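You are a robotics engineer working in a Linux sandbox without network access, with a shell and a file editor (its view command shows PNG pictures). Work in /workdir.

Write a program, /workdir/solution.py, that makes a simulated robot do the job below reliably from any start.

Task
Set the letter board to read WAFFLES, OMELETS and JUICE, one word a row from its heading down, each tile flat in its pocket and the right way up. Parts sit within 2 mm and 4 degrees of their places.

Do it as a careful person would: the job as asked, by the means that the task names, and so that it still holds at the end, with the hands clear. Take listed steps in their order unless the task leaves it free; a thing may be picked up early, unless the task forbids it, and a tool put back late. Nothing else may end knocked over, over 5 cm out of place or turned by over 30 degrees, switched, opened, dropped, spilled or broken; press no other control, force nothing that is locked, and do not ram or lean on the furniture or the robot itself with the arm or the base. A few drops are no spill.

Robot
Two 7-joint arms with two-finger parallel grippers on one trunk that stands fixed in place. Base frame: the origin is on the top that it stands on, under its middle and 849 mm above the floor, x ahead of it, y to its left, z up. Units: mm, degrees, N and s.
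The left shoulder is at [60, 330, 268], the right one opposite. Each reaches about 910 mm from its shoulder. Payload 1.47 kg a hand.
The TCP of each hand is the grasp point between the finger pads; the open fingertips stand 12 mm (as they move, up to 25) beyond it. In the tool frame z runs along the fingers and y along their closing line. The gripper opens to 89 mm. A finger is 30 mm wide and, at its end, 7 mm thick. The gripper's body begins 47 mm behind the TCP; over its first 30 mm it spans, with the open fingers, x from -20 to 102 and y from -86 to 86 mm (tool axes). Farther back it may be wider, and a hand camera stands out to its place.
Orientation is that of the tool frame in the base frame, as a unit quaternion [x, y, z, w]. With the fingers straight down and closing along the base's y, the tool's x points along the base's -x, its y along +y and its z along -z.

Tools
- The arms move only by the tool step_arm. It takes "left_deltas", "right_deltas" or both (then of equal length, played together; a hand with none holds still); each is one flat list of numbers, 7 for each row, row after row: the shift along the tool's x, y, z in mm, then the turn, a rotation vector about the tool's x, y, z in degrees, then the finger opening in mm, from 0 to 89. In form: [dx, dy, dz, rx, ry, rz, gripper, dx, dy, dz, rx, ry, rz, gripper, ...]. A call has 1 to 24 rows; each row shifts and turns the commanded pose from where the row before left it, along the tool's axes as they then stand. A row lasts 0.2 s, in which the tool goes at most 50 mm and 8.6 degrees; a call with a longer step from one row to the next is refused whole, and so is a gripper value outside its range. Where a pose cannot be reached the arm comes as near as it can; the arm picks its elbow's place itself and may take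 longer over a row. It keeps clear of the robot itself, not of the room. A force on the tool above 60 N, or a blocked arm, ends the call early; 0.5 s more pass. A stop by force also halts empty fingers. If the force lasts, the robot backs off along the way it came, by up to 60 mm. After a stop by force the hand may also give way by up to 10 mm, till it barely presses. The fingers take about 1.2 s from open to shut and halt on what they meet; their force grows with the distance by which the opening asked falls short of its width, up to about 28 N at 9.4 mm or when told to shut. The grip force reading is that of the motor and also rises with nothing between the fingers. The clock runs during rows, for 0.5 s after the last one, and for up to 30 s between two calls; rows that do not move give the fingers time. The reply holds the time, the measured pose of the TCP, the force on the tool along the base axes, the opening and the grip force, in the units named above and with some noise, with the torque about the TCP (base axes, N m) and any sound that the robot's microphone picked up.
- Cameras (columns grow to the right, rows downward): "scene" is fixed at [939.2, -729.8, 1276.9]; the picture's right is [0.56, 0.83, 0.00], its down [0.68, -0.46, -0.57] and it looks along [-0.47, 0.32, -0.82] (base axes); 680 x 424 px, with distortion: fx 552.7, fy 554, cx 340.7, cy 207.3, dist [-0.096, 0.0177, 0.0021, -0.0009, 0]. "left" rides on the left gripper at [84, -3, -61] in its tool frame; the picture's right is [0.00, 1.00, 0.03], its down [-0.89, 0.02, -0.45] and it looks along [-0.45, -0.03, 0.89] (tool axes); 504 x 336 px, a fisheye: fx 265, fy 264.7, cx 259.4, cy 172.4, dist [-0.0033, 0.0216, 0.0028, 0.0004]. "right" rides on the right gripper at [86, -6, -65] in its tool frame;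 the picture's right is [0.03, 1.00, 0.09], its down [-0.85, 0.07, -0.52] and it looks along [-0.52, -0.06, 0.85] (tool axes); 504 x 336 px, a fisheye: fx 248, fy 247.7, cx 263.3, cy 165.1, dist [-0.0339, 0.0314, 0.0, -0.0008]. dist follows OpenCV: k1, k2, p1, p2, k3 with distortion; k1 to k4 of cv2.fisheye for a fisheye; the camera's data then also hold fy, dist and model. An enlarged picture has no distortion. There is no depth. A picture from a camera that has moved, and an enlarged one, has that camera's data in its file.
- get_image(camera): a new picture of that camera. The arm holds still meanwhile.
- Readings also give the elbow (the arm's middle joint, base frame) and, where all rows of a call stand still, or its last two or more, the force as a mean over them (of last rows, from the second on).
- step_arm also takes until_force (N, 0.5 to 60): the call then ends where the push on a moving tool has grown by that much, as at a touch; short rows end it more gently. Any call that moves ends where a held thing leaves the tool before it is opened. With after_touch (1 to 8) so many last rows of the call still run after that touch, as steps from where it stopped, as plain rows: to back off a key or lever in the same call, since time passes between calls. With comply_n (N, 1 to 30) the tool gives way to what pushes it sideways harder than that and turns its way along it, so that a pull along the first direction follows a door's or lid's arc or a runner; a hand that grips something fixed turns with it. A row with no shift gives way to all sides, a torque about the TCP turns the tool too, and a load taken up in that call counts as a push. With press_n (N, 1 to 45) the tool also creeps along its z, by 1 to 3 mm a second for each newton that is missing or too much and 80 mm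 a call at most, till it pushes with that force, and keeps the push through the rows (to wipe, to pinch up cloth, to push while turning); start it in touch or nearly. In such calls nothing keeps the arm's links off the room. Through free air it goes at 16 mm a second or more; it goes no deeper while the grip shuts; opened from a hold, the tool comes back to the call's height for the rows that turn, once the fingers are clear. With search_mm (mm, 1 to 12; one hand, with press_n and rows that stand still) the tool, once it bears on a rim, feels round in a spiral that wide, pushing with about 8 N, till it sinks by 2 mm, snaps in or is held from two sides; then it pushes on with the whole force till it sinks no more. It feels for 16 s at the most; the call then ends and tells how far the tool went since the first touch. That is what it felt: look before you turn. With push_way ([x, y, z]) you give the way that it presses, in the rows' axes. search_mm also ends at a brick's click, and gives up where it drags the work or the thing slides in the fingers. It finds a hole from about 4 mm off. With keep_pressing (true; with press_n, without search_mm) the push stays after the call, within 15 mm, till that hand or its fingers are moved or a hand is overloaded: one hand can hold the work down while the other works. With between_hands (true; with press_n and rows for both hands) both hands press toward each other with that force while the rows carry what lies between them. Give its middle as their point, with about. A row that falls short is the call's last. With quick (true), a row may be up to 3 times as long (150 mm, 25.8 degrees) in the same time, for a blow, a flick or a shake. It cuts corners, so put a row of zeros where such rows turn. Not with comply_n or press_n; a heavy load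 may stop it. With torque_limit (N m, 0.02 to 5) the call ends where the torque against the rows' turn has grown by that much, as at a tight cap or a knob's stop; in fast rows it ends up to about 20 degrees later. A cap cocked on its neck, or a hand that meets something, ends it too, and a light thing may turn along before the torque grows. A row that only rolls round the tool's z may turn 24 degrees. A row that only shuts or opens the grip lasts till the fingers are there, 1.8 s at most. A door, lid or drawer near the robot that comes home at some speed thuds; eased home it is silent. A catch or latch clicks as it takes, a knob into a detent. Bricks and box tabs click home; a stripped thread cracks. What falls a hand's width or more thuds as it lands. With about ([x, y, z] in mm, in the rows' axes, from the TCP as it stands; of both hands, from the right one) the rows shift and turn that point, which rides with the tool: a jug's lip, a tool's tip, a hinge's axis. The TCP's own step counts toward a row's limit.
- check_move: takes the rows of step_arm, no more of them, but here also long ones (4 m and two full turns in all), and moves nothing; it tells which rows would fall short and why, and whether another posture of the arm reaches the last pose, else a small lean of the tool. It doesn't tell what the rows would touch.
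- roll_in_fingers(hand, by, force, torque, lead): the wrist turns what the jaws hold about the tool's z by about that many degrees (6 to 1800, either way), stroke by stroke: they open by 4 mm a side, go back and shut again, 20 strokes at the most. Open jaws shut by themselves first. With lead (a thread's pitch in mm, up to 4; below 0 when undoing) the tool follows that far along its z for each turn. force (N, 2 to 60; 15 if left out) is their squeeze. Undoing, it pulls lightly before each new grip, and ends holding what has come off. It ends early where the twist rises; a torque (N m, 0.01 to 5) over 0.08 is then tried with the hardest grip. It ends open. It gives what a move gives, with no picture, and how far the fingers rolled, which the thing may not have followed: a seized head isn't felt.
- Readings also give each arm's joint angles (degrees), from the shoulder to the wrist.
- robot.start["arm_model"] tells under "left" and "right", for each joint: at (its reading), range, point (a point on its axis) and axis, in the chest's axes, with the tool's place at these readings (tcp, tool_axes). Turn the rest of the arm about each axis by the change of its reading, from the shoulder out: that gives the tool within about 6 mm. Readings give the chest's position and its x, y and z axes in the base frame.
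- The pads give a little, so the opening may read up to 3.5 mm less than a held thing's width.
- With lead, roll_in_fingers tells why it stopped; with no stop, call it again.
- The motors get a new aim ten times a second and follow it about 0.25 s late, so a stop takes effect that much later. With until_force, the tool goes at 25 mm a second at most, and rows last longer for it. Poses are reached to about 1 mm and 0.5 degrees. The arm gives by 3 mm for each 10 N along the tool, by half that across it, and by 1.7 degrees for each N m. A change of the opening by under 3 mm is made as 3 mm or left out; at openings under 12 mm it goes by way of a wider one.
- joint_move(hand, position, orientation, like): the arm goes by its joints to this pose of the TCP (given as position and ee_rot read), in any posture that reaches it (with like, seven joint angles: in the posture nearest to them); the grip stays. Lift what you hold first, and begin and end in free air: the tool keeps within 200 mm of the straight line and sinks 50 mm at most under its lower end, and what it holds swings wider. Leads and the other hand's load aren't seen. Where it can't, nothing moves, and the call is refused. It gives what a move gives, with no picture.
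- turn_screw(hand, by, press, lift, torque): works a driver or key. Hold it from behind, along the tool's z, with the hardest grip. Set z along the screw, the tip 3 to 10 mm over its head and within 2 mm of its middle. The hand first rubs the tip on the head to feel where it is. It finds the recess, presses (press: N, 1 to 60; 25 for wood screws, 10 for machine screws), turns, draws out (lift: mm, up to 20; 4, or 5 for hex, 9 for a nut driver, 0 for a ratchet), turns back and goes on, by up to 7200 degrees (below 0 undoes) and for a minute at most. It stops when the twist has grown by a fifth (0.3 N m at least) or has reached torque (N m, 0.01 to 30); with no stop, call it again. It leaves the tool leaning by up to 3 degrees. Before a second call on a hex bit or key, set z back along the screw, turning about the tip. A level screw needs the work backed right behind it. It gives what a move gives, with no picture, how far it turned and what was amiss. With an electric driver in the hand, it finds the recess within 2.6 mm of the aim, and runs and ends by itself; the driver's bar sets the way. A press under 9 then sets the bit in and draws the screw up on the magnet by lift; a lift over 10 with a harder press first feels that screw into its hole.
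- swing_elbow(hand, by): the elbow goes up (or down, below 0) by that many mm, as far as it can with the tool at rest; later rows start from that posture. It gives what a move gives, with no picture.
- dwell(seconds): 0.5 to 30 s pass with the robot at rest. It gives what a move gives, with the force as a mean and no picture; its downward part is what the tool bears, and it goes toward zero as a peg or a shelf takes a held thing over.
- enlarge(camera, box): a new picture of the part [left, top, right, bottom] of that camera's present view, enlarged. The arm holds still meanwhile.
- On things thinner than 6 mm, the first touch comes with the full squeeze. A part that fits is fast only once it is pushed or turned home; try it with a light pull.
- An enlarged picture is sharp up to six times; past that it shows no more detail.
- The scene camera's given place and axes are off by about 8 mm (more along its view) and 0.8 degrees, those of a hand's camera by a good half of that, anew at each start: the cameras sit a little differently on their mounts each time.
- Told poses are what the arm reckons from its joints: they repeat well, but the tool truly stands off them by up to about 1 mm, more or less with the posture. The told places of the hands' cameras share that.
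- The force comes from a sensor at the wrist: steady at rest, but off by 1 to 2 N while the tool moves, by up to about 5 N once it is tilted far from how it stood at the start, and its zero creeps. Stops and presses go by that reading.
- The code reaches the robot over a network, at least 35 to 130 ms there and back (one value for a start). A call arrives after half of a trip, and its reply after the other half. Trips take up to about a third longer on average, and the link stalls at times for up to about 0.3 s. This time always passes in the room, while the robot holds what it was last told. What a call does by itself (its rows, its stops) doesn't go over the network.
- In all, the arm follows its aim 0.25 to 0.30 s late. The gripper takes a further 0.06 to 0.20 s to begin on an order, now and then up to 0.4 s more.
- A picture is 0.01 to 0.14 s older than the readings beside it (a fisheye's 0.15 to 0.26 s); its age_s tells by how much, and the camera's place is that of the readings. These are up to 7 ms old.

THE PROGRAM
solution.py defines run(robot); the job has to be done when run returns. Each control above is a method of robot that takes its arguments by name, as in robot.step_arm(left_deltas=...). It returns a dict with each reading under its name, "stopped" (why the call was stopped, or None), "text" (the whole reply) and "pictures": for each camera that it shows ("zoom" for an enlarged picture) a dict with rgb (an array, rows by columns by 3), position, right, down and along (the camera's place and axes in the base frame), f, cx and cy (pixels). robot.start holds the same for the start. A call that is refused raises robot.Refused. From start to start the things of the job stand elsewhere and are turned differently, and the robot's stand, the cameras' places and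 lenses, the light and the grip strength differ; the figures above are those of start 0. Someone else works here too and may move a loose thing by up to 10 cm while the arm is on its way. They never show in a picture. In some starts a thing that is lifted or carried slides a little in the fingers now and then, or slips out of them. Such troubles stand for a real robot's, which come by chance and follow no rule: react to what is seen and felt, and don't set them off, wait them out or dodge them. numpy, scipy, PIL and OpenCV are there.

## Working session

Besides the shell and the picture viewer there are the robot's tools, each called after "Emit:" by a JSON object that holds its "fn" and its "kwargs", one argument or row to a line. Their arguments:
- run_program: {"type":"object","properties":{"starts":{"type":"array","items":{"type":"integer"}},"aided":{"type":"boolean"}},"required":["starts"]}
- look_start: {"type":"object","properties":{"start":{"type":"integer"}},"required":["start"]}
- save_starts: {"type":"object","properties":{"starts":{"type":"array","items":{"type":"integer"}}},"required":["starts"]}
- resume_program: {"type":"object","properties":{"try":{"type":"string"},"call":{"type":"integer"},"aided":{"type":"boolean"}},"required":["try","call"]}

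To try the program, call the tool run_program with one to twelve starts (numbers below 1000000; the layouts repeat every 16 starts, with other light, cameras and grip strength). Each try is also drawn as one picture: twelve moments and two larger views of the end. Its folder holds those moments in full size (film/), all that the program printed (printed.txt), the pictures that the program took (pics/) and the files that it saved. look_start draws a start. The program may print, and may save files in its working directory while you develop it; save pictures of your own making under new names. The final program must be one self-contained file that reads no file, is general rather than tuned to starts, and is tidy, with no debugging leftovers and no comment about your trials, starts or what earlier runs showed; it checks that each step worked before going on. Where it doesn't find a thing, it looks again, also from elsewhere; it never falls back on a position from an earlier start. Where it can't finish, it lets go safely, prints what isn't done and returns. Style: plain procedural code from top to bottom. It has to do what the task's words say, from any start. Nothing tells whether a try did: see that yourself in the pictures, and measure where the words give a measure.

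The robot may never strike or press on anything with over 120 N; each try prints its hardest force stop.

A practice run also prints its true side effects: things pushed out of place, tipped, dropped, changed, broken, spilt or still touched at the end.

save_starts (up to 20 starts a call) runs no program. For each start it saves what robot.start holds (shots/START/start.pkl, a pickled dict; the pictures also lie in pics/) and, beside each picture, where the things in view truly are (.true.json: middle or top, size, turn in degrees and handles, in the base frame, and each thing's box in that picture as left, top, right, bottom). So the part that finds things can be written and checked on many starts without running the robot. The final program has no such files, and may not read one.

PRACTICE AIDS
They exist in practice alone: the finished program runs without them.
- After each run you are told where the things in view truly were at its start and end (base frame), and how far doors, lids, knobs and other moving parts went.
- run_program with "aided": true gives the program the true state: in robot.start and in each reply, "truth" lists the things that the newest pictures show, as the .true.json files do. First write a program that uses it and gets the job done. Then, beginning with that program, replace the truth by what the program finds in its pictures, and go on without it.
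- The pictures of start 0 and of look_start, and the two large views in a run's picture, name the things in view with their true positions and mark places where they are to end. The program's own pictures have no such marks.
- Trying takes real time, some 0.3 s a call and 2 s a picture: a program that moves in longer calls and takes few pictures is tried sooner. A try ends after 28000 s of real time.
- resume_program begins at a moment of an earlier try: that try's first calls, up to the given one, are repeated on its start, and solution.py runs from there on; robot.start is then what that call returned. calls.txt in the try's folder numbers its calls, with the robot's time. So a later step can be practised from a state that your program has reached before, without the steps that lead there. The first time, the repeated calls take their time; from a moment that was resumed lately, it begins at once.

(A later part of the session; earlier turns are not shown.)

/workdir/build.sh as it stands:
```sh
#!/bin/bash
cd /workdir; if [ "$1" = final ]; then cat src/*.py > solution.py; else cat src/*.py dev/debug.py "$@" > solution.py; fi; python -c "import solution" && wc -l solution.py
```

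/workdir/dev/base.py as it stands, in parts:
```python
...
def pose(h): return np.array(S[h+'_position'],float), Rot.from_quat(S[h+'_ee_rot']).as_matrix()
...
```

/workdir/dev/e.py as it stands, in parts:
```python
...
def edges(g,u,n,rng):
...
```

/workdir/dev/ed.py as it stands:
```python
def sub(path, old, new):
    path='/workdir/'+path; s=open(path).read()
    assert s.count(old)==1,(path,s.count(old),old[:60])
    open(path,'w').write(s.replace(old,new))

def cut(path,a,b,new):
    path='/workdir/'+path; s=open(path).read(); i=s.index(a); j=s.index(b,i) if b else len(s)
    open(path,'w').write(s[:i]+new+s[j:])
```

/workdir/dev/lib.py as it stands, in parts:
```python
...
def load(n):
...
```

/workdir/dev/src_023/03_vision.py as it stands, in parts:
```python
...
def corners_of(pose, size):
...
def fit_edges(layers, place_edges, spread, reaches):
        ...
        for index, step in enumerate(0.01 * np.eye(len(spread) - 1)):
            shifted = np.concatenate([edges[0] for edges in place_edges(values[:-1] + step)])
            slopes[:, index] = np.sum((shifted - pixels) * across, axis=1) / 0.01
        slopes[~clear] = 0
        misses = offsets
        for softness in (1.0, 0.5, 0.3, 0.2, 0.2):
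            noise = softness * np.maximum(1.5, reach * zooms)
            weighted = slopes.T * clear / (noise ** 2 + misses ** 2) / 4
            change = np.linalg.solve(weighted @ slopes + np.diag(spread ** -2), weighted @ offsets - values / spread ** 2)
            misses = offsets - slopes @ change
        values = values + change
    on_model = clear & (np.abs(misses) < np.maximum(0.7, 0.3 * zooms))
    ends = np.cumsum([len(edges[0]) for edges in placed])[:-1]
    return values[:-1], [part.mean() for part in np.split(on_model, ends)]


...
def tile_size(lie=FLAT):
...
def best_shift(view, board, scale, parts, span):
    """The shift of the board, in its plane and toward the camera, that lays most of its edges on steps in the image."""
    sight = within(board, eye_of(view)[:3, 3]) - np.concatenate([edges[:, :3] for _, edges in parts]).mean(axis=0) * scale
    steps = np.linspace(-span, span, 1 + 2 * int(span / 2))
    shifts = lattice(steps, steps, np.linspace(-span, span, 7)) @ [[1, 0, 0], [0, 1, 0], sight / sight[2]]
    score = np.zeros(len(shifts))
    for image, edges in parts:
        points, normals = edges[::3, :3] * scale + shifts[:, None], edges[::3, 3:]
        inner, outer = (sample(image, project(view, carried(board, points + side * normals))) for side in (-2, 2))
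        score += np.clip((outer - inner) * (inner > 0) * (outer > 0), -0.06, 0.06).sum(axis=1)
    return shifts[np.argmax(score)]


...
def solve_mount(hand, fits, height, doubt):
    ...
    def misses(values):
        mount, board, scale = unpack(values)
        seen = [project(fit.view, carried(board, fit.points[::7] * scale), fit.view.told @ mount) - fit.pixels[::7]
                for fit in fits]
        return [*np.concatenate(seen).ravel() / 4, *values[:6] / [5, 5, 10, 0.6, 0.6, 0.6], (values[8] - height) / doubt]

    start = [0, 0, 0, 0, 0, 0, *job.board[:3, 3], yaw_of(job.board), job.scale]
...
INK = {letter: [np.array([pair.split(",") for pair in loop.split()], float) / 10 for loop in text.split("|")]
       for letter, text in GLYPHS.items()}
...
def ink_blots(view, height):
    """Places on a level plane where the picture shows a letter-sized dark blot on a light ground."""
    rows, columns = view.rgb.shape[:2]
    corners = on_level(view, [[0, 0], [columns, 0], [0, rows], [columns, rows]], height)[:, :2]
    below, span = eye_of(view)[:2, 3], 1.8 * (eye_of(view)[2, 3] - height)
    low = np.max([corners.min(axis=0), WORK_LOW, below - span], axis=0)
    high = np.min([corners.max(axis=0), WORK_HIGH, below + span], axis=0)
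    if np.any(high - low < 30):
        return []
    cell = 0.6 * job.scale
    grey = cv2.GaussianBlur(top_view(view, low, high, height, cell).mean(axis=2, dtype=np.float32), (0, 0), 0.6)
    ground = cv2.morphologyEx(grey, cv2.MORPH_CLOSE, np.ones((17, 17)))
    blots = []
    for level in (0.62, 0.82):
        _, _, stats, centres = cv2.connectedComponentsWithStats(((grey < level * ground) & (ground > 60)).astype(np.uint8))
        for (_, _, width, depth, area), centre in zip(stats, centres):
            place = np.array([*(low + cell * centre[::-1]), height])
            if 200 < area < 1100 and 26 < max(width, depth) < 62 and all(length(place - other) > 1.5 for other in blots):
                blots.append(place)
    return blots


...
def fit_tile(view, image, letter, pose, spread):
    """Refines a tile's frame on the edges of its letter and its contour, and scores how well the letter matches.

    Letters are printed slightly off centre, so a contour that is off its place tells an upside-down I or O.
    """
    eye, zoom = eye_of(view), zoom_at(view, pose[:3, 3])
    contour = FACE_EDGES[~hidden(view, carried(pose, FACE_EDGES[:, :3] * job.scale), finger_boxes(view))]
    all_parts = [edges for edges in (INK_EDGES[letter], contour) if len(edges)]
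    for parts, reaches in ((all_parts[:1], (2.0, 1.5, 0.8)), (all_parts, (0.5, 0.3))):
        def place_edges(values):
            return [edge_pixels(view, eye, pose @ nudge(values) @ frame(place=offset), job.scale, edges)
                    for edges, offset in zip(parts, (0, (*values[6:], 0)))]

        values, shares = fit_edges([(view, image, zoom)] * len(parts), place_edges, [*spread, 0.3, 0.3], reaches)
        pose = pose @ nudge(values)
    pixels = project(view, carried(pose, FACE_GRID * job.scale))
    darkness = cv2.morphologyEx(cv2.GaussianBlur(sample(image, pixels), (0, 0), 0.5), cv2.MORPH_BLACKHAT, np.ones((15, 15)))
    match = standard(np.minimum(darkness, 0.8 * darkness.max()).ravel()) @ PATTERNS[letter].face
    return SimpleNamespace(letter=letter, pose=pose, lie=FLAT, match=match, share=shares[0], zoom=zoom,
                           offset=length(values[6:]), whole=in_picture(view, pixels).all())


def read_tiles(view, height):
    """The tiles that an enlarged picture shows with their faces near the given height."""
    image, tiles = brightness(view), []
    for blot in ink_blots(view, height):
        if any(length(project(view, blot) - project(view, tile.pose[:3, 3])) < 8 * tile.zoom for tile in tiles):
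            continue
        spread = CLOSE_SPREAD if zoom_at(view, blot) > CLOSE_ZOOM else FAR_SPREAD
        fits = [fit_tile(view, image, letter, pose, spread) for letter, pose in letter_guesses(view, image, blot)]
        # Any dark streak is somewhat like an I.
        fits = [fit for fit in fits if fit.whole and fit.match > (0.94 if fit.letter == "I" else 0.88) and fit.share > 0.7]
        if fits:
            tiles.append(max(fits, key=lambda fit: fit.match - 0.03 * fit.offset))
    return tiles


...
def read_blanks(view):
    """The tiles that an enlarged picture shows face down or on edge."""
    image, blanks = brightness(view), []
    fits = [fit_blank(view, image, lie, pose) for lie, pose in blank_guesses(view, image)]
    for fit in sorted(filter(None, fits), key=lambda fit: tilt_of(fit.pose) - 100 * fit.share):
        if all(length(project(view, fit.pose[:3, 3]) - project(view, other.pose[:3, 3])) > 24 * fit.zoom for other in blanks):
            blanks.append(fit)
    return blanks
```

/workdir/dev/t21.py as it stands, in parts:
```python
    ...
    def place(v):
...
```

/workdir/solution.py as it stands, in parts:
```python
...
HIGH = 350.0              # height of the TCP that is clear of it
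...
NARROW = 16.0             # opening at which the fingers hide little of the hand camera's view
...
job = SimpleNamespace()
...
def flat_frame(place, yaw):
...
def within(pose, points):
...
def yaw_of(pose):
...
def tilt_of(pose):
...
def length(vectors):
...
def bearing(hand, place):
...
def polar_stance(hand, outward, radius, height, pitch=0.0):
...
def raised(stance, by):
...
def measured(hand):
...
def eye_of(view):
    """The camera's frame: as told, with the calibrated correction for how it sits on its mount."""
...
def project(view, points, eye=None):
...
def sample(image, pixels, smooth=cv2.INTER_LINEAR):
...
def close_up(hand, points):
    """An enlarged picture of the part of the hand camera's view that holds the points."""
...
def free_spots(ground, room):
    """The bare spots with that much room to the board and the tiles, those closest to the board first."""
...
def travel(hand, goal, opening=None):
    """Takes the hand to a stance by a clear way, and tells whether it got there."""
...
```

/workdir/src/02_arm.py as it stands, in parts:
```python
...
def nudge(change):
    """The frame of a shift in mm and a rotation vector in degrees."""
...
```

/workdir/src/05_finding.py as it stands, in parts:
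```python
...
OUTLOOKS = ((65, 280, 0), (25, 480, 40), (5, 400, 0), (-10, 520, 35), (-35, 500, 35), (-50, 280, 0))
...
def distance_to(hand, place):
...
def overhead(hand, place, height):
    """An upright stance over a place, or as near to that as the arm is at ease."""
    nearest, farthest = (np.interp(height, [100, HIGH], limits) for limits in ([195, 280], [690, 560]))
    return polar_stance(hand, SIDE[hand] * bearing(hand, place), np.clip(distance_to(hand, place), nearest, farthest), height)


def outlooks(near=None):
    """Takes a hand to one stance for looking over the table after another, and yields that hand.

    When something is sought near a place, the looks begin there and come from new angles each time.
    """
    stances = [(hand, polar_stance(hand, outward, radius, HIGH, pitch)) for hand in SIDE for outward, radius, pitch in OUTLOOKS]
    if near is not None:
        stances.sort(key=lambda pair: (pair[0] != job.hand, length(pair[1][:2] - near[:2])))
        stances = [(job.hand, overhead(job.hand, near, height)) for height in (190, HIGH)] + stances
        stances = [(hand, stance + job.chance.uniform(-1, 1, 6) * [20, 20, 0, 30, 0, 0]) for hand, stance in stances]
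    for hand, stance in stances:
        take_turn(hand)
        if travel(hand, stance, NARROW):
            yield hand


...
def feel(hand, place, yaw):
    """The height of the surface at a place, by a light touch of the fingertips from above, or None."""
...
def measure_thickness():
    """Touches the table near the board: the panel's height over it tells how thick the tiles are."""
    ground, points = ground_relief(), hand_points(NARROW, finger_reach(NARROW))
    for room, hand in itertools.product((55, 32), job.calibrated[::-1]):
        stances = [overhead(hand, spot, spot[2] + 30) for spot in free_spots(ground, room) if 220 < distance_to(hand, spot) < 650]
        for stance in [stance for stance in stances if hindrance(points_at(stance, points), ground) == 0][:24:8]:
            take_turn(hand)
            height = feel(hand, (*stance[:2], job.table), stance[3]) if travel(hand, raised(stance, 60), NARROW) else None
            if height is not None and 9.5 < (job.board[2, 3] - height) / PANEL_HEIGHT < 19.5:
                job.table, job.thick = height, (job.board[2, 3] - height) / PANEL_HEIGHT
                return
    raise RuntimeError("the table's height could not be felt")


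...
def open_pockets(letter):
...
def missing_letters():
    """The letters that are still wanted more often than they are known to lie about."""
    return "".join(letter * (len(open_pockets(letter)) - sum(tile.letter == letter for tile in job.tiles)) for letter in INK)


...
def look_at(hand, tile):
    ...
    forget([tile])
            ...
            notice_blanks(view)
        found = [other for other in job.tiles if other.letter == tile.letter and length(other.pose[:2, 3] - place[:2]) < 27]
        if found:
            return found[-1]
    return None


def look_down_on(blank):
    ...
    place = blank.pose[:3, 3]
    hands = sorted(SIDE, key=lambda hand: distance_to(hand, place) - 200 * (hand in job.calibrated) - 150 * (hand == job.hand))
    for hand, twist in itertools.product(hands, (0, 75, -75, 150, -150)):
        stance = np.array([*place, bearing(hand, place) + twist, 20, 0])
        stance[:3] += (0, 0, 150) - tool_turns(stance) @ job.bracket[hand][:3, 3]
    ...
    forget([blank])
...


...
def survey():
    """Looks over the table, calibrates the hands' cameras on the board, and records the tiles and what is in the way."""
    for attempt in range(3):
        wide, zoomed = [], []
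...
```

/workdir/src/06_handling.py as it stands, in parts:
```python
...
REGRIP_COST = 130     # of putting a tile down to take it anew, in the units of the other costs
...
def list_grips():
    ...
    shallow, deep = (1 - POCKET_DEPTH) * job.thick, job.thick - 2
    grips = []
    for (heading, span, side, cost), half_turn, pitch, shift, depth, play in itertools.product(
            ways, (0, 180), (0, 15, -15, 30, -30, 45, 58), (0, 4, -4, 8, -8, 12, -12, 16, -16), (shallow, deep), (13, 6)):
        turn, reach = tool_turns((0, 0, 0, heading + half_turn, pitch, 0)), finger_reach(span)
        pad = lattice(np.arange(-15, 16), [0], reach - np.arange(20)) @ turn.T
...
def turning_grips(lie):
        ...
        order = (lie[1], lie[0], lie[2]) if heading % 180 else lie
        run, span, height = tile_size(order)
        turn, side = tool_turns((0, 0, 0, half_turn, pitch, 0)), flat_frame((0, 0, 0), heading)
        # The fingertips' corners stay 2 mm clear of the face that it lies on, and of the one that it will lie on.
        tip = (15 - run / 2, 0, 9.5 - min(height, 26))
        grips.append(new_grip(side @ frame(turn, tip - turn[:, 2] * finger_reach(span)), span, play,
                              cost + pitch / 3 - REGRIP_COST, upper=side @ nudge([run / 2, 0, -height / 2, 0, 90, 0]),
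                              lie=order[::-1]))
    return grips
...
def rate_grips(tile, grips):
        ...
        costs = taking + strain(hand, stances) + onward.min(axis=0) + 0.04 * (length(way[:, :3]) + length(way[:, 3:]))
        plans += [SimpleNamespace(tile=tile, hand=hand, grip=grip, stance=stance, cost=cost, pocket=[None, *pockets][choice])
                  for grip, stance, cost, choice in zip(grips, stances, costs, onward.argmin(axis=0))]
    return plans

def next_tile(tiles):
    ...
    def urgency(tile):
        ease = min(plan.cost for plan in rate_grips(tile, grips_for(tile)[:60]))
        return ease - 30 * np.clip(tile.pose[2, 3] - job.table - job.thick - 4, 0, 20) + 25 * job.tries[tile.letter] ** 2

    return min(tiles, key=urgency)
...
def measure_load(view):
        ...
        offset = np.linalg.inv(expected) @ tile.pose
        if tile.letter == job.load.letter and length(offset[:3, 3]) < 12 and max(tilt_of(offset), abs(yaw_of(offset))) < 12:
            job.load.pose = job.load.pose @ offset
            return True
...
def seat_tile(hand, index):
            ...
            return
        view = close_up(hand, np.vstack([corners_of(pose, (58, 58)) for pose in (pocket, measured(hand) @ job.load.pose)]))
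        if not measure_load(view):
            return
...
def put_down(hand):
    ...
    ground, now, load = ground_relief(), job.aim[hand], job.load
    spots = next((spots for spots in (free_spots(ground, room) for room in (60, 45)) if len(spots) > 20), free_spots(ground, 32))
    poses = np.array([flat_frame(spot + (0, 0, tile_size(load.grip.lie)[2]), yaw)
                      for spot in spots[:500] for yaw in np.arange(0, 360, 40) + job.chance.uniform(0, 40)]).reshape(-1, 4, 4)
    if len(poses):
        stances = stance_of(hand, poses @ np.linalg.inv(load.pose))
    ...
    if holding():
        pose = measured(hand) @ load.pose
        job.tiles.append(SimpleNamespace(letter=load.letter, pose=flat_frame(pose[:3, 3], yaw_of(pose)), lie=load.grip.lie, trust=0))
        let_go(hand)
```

```bash
cd /workdir/dev && python - <<'E'
from ed import *
V='src/03_vision.py'; F='src/05_finding.py'; H='src/06_handling.py'
sub(V,'''            change = np.linalg.solve(weighted @ slopes + np.diag(spread ** -2), weighted @ offsets - values / spread ** 2)
''','''            change = np.linalg.solve(weighted @ slopes + np.diag(spread ** -2),
                                     weighted @ offsets - values / spread ** 2)
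''')
sub(V,'''    sight = within(board, eye_of(view)[:3, 3]) - np.concatenate([edges[:, :3] for _, edges in parts]).mean(axis=0) * scale
''','''    middle = np.concatenate([edges[:, :3] for _, edges in parts]).mean(axis=0) * scale
    sight = within(board, eye_of(view)[:3, 3]) - middle
''')
sub(V,'''        return [*np.concatenate(seen).ravel() / 4, *values[:6] / [5, 5, 10, 0.6, 0.6, 0.6], (values[8] - height) / doubt]
''','''        priors = [*values[:6] / [5, 5, 10, 0.6, 0.6, 0.6], (values[8] - height) / doubt]
        return [*np.concatenate(seen).ravel() / 4, *priors]
''')
sub(V,'''        _, _, stats, centres = cv2.connectedComponentsWithStats(((grey < level * ground) & (ground > 60)).astype(np.uint8))
''','''        dark = (grey < level * ground) & (ground > 60)
        _, _, stats, centres = cv2.connectedComponentsWithStats(dark.astype(np.uint8))
''')
sub(V,'''            if 200 < area < 1100 and 26 < max(width, depth) < 62 and all(length(place - other) > 1.5 for other in blots):
''','''            letter_sized = 200 < area < 1100 and 26 < max(width, depth) < 62
            if letter_sized and all(length(place - other) > 1.5 for other in blots):
''')
sub(V,'''    darkness = cv2.morphologyEx(cv2.GaussianBlur(sample(image, pixels), (0, 0), 0.5), cv2.MORPH_BLACKHAT, np.ones((15, 15)))
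''','''    face = cv2.GaussianBlur(sample(image, pixels), (0, 0), 0.5)
    darkness = cv2.morphologyEx(face, cv2.MORPH_BLACKHAT, np.ones((15, 15)))
''')
sub(V,'''        fits = [fit for fit in fits if fit.whole and fit.match > (0.94 if fit.letter == "I" else 0.88) and fit.share > 0.7]
''','''        fits = [fit for fit in fits
                if fit.whole and fit.share > 0.7 and fit.match > (0.94 if fit.letter == "I" else 0.88)]
''')
sub(V,'''        if all(length(project(view, fit.pose[:3, 3]) - project(view, other.pose[:3, 3])) > 24 * fit.zoom for other in blanks):
''','''        pixel = project(view, fit.pose[:3, 3])
        if all(length(pixel - project(view, other.pose[:3, 3])) > 24 * fit.zoom for other in blanks):
''')
sub(F,'''    return polar_stance(hand, SIDE[hand] * bearing(hand, place), np.clip(distance_to(hand, place), nearest, farthest), height)
''','''    radius = np.clip(distance_to(hand, place), nearest, farthest)
    return polar_stance(hand, SIDE[hand] * bearing(hand, place), radius, height)
''')
sub(F,'''    stances = [(hand, polar_stance(hand, outward, radius, HIGH, pitch)) for hand in SIDE for outward, radius, pitch in OUTLOOKS]
''','''    stances = [(hand, polar_stance(hand, outward, radius, HIGH, pitch))
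               for hand in SIDE for outward, radius, pitch in OUTLOOKS]
''')
sub(F,'''        stances = [overhead(hand, spot, spot[2] + 30) for spot in free_spots(ground, room) if 220 < distance_to(hand, spot) < 650]
''','''        stances = [overhead(hand, spot, spot[2] + 30)
                   for spot in free_spots(ground, room) if 220 < distance_to(hand, spot) < 650]
''')
sub(F,'''            height = feel(hand, (*stance[:2], job.table), stance[3]) if travel(hand, raised(stance, 60), NARROW) else None
''','''            if not travel(hand, raised(stance, 60), NARROW):
                continue
            height = feel(hand, (*stance[:2], job.table), stance[3])
''')
sub(F,'''    return "".join(letter * (len(open_pockets(letter)) - sum(tile.letter == letter for tile in job.tiles)) for letter in INK)
''','''    known = collections.Counter(tile.letter for tile in job.tiles)
    return "".join(letter * (len(open_pockets(letter)) - known[letter]) for letter in INK)
''')
sub(F,'''        found = [other for other in job.tiles if other.letter == tile.letter and length(other.pose[:2, 3] - place[:2]) < 27]
''','''        found = [other for other in job.tiles
                 if other.letter == tile.letter and length(other.pose[:2, 3] - place[:2]) < 27]
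''')
sub(F,'''    hands = sorted(SIDE, key=lambda hand: distance_to(hand, place) - 200 * (hand in job.calibrated) - 150 * (hand == job.hand))
    for hand, twist in itertools.product(hands, (0, 75, -75, 150, -150)):
''','''    costs = {hand: distance_to(hand, place) - 200 * (hand in job.calibrated) - 150 * (hand == job.hand)
             for hand in SIDE}
    for hand, twist in itertools.product(sorted(SIDE, key=costs.get), (0, 75, -75, 150, -150)):
''')
sub(F,'''    """Looks over the table, calibrates the hands' cameras on the board, and records the tiles and what is in the way."""
''','''    """Looks over the table, calibrates the cameras on the board, and records the tiles and what is in the way."""
''')
sub(H,'''    grips = []
    for (heading, span, side, cost), half_turn, pitch, shift, depth, play in itertools.product(
            ways, (0, 180), (0, 15, -15, 30, -30, 45, 58), (0, 4, -4, 8, -8, 12, -12, 16, -16), (shallow, deep), (13, 6)):
''','''    pitches, shifts = (0, 15, -15, 30, -30, 45, 58), (0, 4, -4, 8, -8, 12, -12, 16, -16)
    grips = []
    for (heading, span, side, cost), half_turn, pitch, shift, depth, play in itertools.product(
            ways, (0, 180), pitches, shifts, (shallow, deep), (13, 6)):
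''')
sub(H,'''        plans += [SimpleNamespace(tile=tile, hand=hand, grip=grip, stance=stance, cost=cost, pocket=[None, *pockets][choice])
                  for grip, stance, cost, choice in zip(grips, stances, costs, onward.argmin(axis=0))]
''','''        goals = [[None, *pockets][row] for row in onward.argmin(axis=0)]
        plans += [SimpleNamespace(tile=tile, hand=hand, grip=grip, stance=stance, cost=cost, pocket=goal)
                  for grip, stance, cost, goal in zip(grips, stances, costs, goals)]
''')
sub(H,'''        return ease - 30 * np.clip(tile.pose[2, 3] - job.table - job.thick - 4, 0, 20) + 25 * job.tries[tile.letter] ** 2
''','''        perched = np.clip(tile.pose[2, 3] - job.table - job.thick - 4, 0, 20)
        return ease - 30 * perched + 25 * job.tries[tile.letter] ** 2
''')
sub(H,'''        if tile.letter == job.load.letter and length(offset[:3, 3]) < 12 and max(tilt_of(offset), abs(yaw_of(offset))) < 12:
''','''        if tile.letter == job.load.letter and max(length(offset[:3, 3]), tilt_of(offset), abs(yaw_of(offset))) < 12:
''')
sub(H,'''        view = close_up(hand, np.vstack([corners_of(pose, (58, 58)) for pose in (pocket, measured(hand) @ job.load.pose)]))
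''','''        held = measured(hand) @ job.load.pose
        view = close_up(hand, np.vstack([corners_of(pose, (58, 58)) for pose in (pocket, held)]))
''')
sub(H,'''    spots = next((spots for spots in (free_spots(ground, room) for room in (60, 45)) if len(spots) > 20), free_spots(ground, 32))
    poses = np.array([flat_frame(spot + (0, 0, tile_size(load.grip.lie)[2]), yaw)
                      for spot in spots[:500] for yaw in np.arange(0, 360, 40) + job.chance.uniform(0, 40)]).reshape(-1, 4, 4)
''','''    for room in (60, 45, 32):
        spots = free_spots(ground, room)
        if len(spots) > 20:
            break
    poses = np.array([flat_frame(spot + (0, 0, tile_size(load.grip.lie)[2]), yaw)
                      for spot in spots[:500] for yaw in np.arange(0, 360, 40) + job.chance.uniform(0, 40)])
''')
sub(H,'''        pose = measured(hand) @ load.pose
        job.tiles.append(SimpleNamespace(letter=load.letter, pose=flat_frame(pose[:3, 3], yaw_of(pose)), lie=load.grip.lie, trust=0))
''','''        pose = measured(hand) @ load.pose
        job.tiles.append(SimpleNamespace(letter=load.letter, pose=flat_frame(pose[:3, 3], yaw_of(pose)),
                                         lie=load.grip.lie, trust=0))
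''')
E
cd .. && ./build.sh final && awk 'length>120 {print FNR": "length": "$0}' solution.py; python - <<'E'
import ast,re,builtins
src=open('/workdir/solution.py').read()
t=ast.parse(src)
top=set()
for n in t.body:
    if isinstance(n,ast.FunctionDef): top.add(n.name)
    elif isinstance(n,ast.Assign):
        for x in n.targets:
            for y in ast.walk(x):
                if isinstance(y,ast.Name): top.add(y.id)
    elif isinstance(n,(ast.Import,ast.ImportFrom)):
        for a in n.names: top.add(a.asname or a.name)
loads=[n.id for n in ast.walk(t) if isinstance(n,ast.Name) and isinstance(n.ctx,ast.Load)]
print('unused top',[x for x in top if x not in loads])
for f in t.body:
    if isinstance(f,ast.FunctionDef):
        st={n.id for n in ast.walk(f) if isinstance(n,ast.Name) and isinstance(n.ctx,ast.Store)}|{n.arg for n in ast.walk(f) if isinstance(n,ast.arg)}|{n.name for n in ast.walk(f) if isinstance(n,ast.FunctionDef) and n is not f}
        ld={n.id for n in ast.walk(f) if isinstance(n,ast.Name) and isinstance(n.ctx,ast.Load)}
        if st-ld-{'_'}: print(f.name,'unused',st-ld-{'_'})
        u=ld-st-top-set(dir(builtins))
        if u: print(f.name,'undefined',u)
        if st&top: print(f.name,'shadows',st&top)
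a=re.findall(r'job\.(\w+)',src)
import collections; print(collections.Counter(a))
E
grep -n -i -E "trial|start [0-9]|earlier run|debug|TODO" solution.py; sed -n 20,36p solution.py | cut -c1-130; sed -n 70,80p solution.py | cut -c1-130
```

```text
1640 solution.py
unused top []
turning_grips shadows {'run'}
run undefined {'trouble'}
Counter({'board': 48, 'load': 32, 'aim': 28, 'scale': 27, 'thick': 23, 'table': 18, 'tiles': 18, 'seated': 15, 'reading': 10, 'shoulder': 9, 'hand': 9, 'calibrated': 9, 'robot': 8, 'missed_at': 7, 'mount': 6, 'opening': 5, 'lens': 5, 'obstacles': 5, 'board_moved': 5, 'setbacks': 5, 'bracket': 4, 'spots': 4, 'chance': 4, 'tries': 4, 'tabletop': 3, 'grips': 2})
PANEL = np.array([320.0, 212.0])
POCKETS = [(letter, 44.0 * (column - (len(word) - 1) / 2), 44.0 - 60.0 * row)
           for row, word in enumerate(WORDS) for column, letter in enumerate(word)]
# Heights in tile thicknesses (job.thick, measured): panel over table, frame over panel, depth of a pocket.
PANEL_HEIGHT, FRAME_LIP, POCKET_DEPTH = 16 / 14, 1 / 14, 5 / 14
# How a tile can lie: which of its width, height and thickness run along x, y and z.
FLAT, ON_SIDE, ON_END = (0, 1, 2), (2, 1, 0), (2, 0, 1)

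# Outlines of the letters as x,y from the middle of a tile's face, in tenths of a unit, with the ink on the left.
GLYPHS = {
    "A": "-24,114 -103,-92 -106,-95 -120,-99 -121,-110 -53,-110 -53,-100 -54,-99 -78,-95 -81,-93 -61,-37 23,-37 "
         "26,-38 46,-94 41,-96 21,-99 20,-101 21,-111 119,-111 120,-100 105,-95 102,-93 24,113 22,114 | -17,79 "
         "18,-17 16,-18 -53,-18 -54,-16 -19,78",
    "C": "-75,-83 -58,-96 -43,-103 -25,-108 -9,-111 17,-112 45,-110 75,-104 93,-98 95,-46 93,-42 80,-43 74,-79 "
         "69,-83 55,-90 34,-95 14,-95 -6,-91 -19,-85 -32,-74 -43,-55 -50,-30 -52,-4 -51,25 -45,52 -37,70 -23,84 "
         "-11,91 7,96 28,97 51,92 60,89 72,82 77,51 89,50 91,52 90,103 62,110 42,113 13,114 -15,113 -31,110 -50,103 "
         "-64,95 -80,82 -93,64 -101,45 -106,19 -107,-8 -104,-29 -98,-49 -89,-67",
    "W": "-129,89 -129,80 -116,77 -114,75 -57,-86 -43,-86 -41,-85 1,19 2,17 43,-85 53,-86 60,-85 110,76 113,77 "
         "125,80 125,90 70,89 71,80 90,77 91,74 61,-24 60,-22 21,74 19,76 5,75 -35,-24 -37,-22 -72,75 -70,77 -53,80 "
         "-53,89",
}

SIDE = {"left": 1, "right": -1}
TALLEST = 300.0           # the tallest thing that is reckoned with on the table
HIGH = 350.0              # height of the TCP that is clear of it
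HEADROOM = 9.0            # least clearance under a travelling hand and its load
NARROW = 16.0             # opening at which the fingers hide little of the hand camera's view
WIDE = 89.0               # full opening, at which they hide nothing straight under the hand
```

```bash
cd /workdir/dev && python - <<'E'
from ed import *
H='src/06_handling.py'
sub(H,'run, span, height = tile_size(order)','extent, span, height = tile_size(order)')
sub(H,'tip = (15 - run / 2, 0, 9.5 - min(height, 26))\n','tip = (15 - extent / 2, 0, 9.5 - min(height, 26))\n        upper = side @ nudge([extent / 2, 0, -height / 2, 0, 90, 0])\n')
sub(H,'''cost + pitch / 3 - REGRIP_COST, upper=side @ nudge([run / 2, 0, -height / 2, 0, 90, 0]),
                              lie=order[::-1]))''','''cost + pitch / 3 - REGRIP_COST, upper=upper, lie=order[::-1]))''')
E
cd .. && ./build.sh && python -c "import solution"
```

```text
1712 solution.py
```

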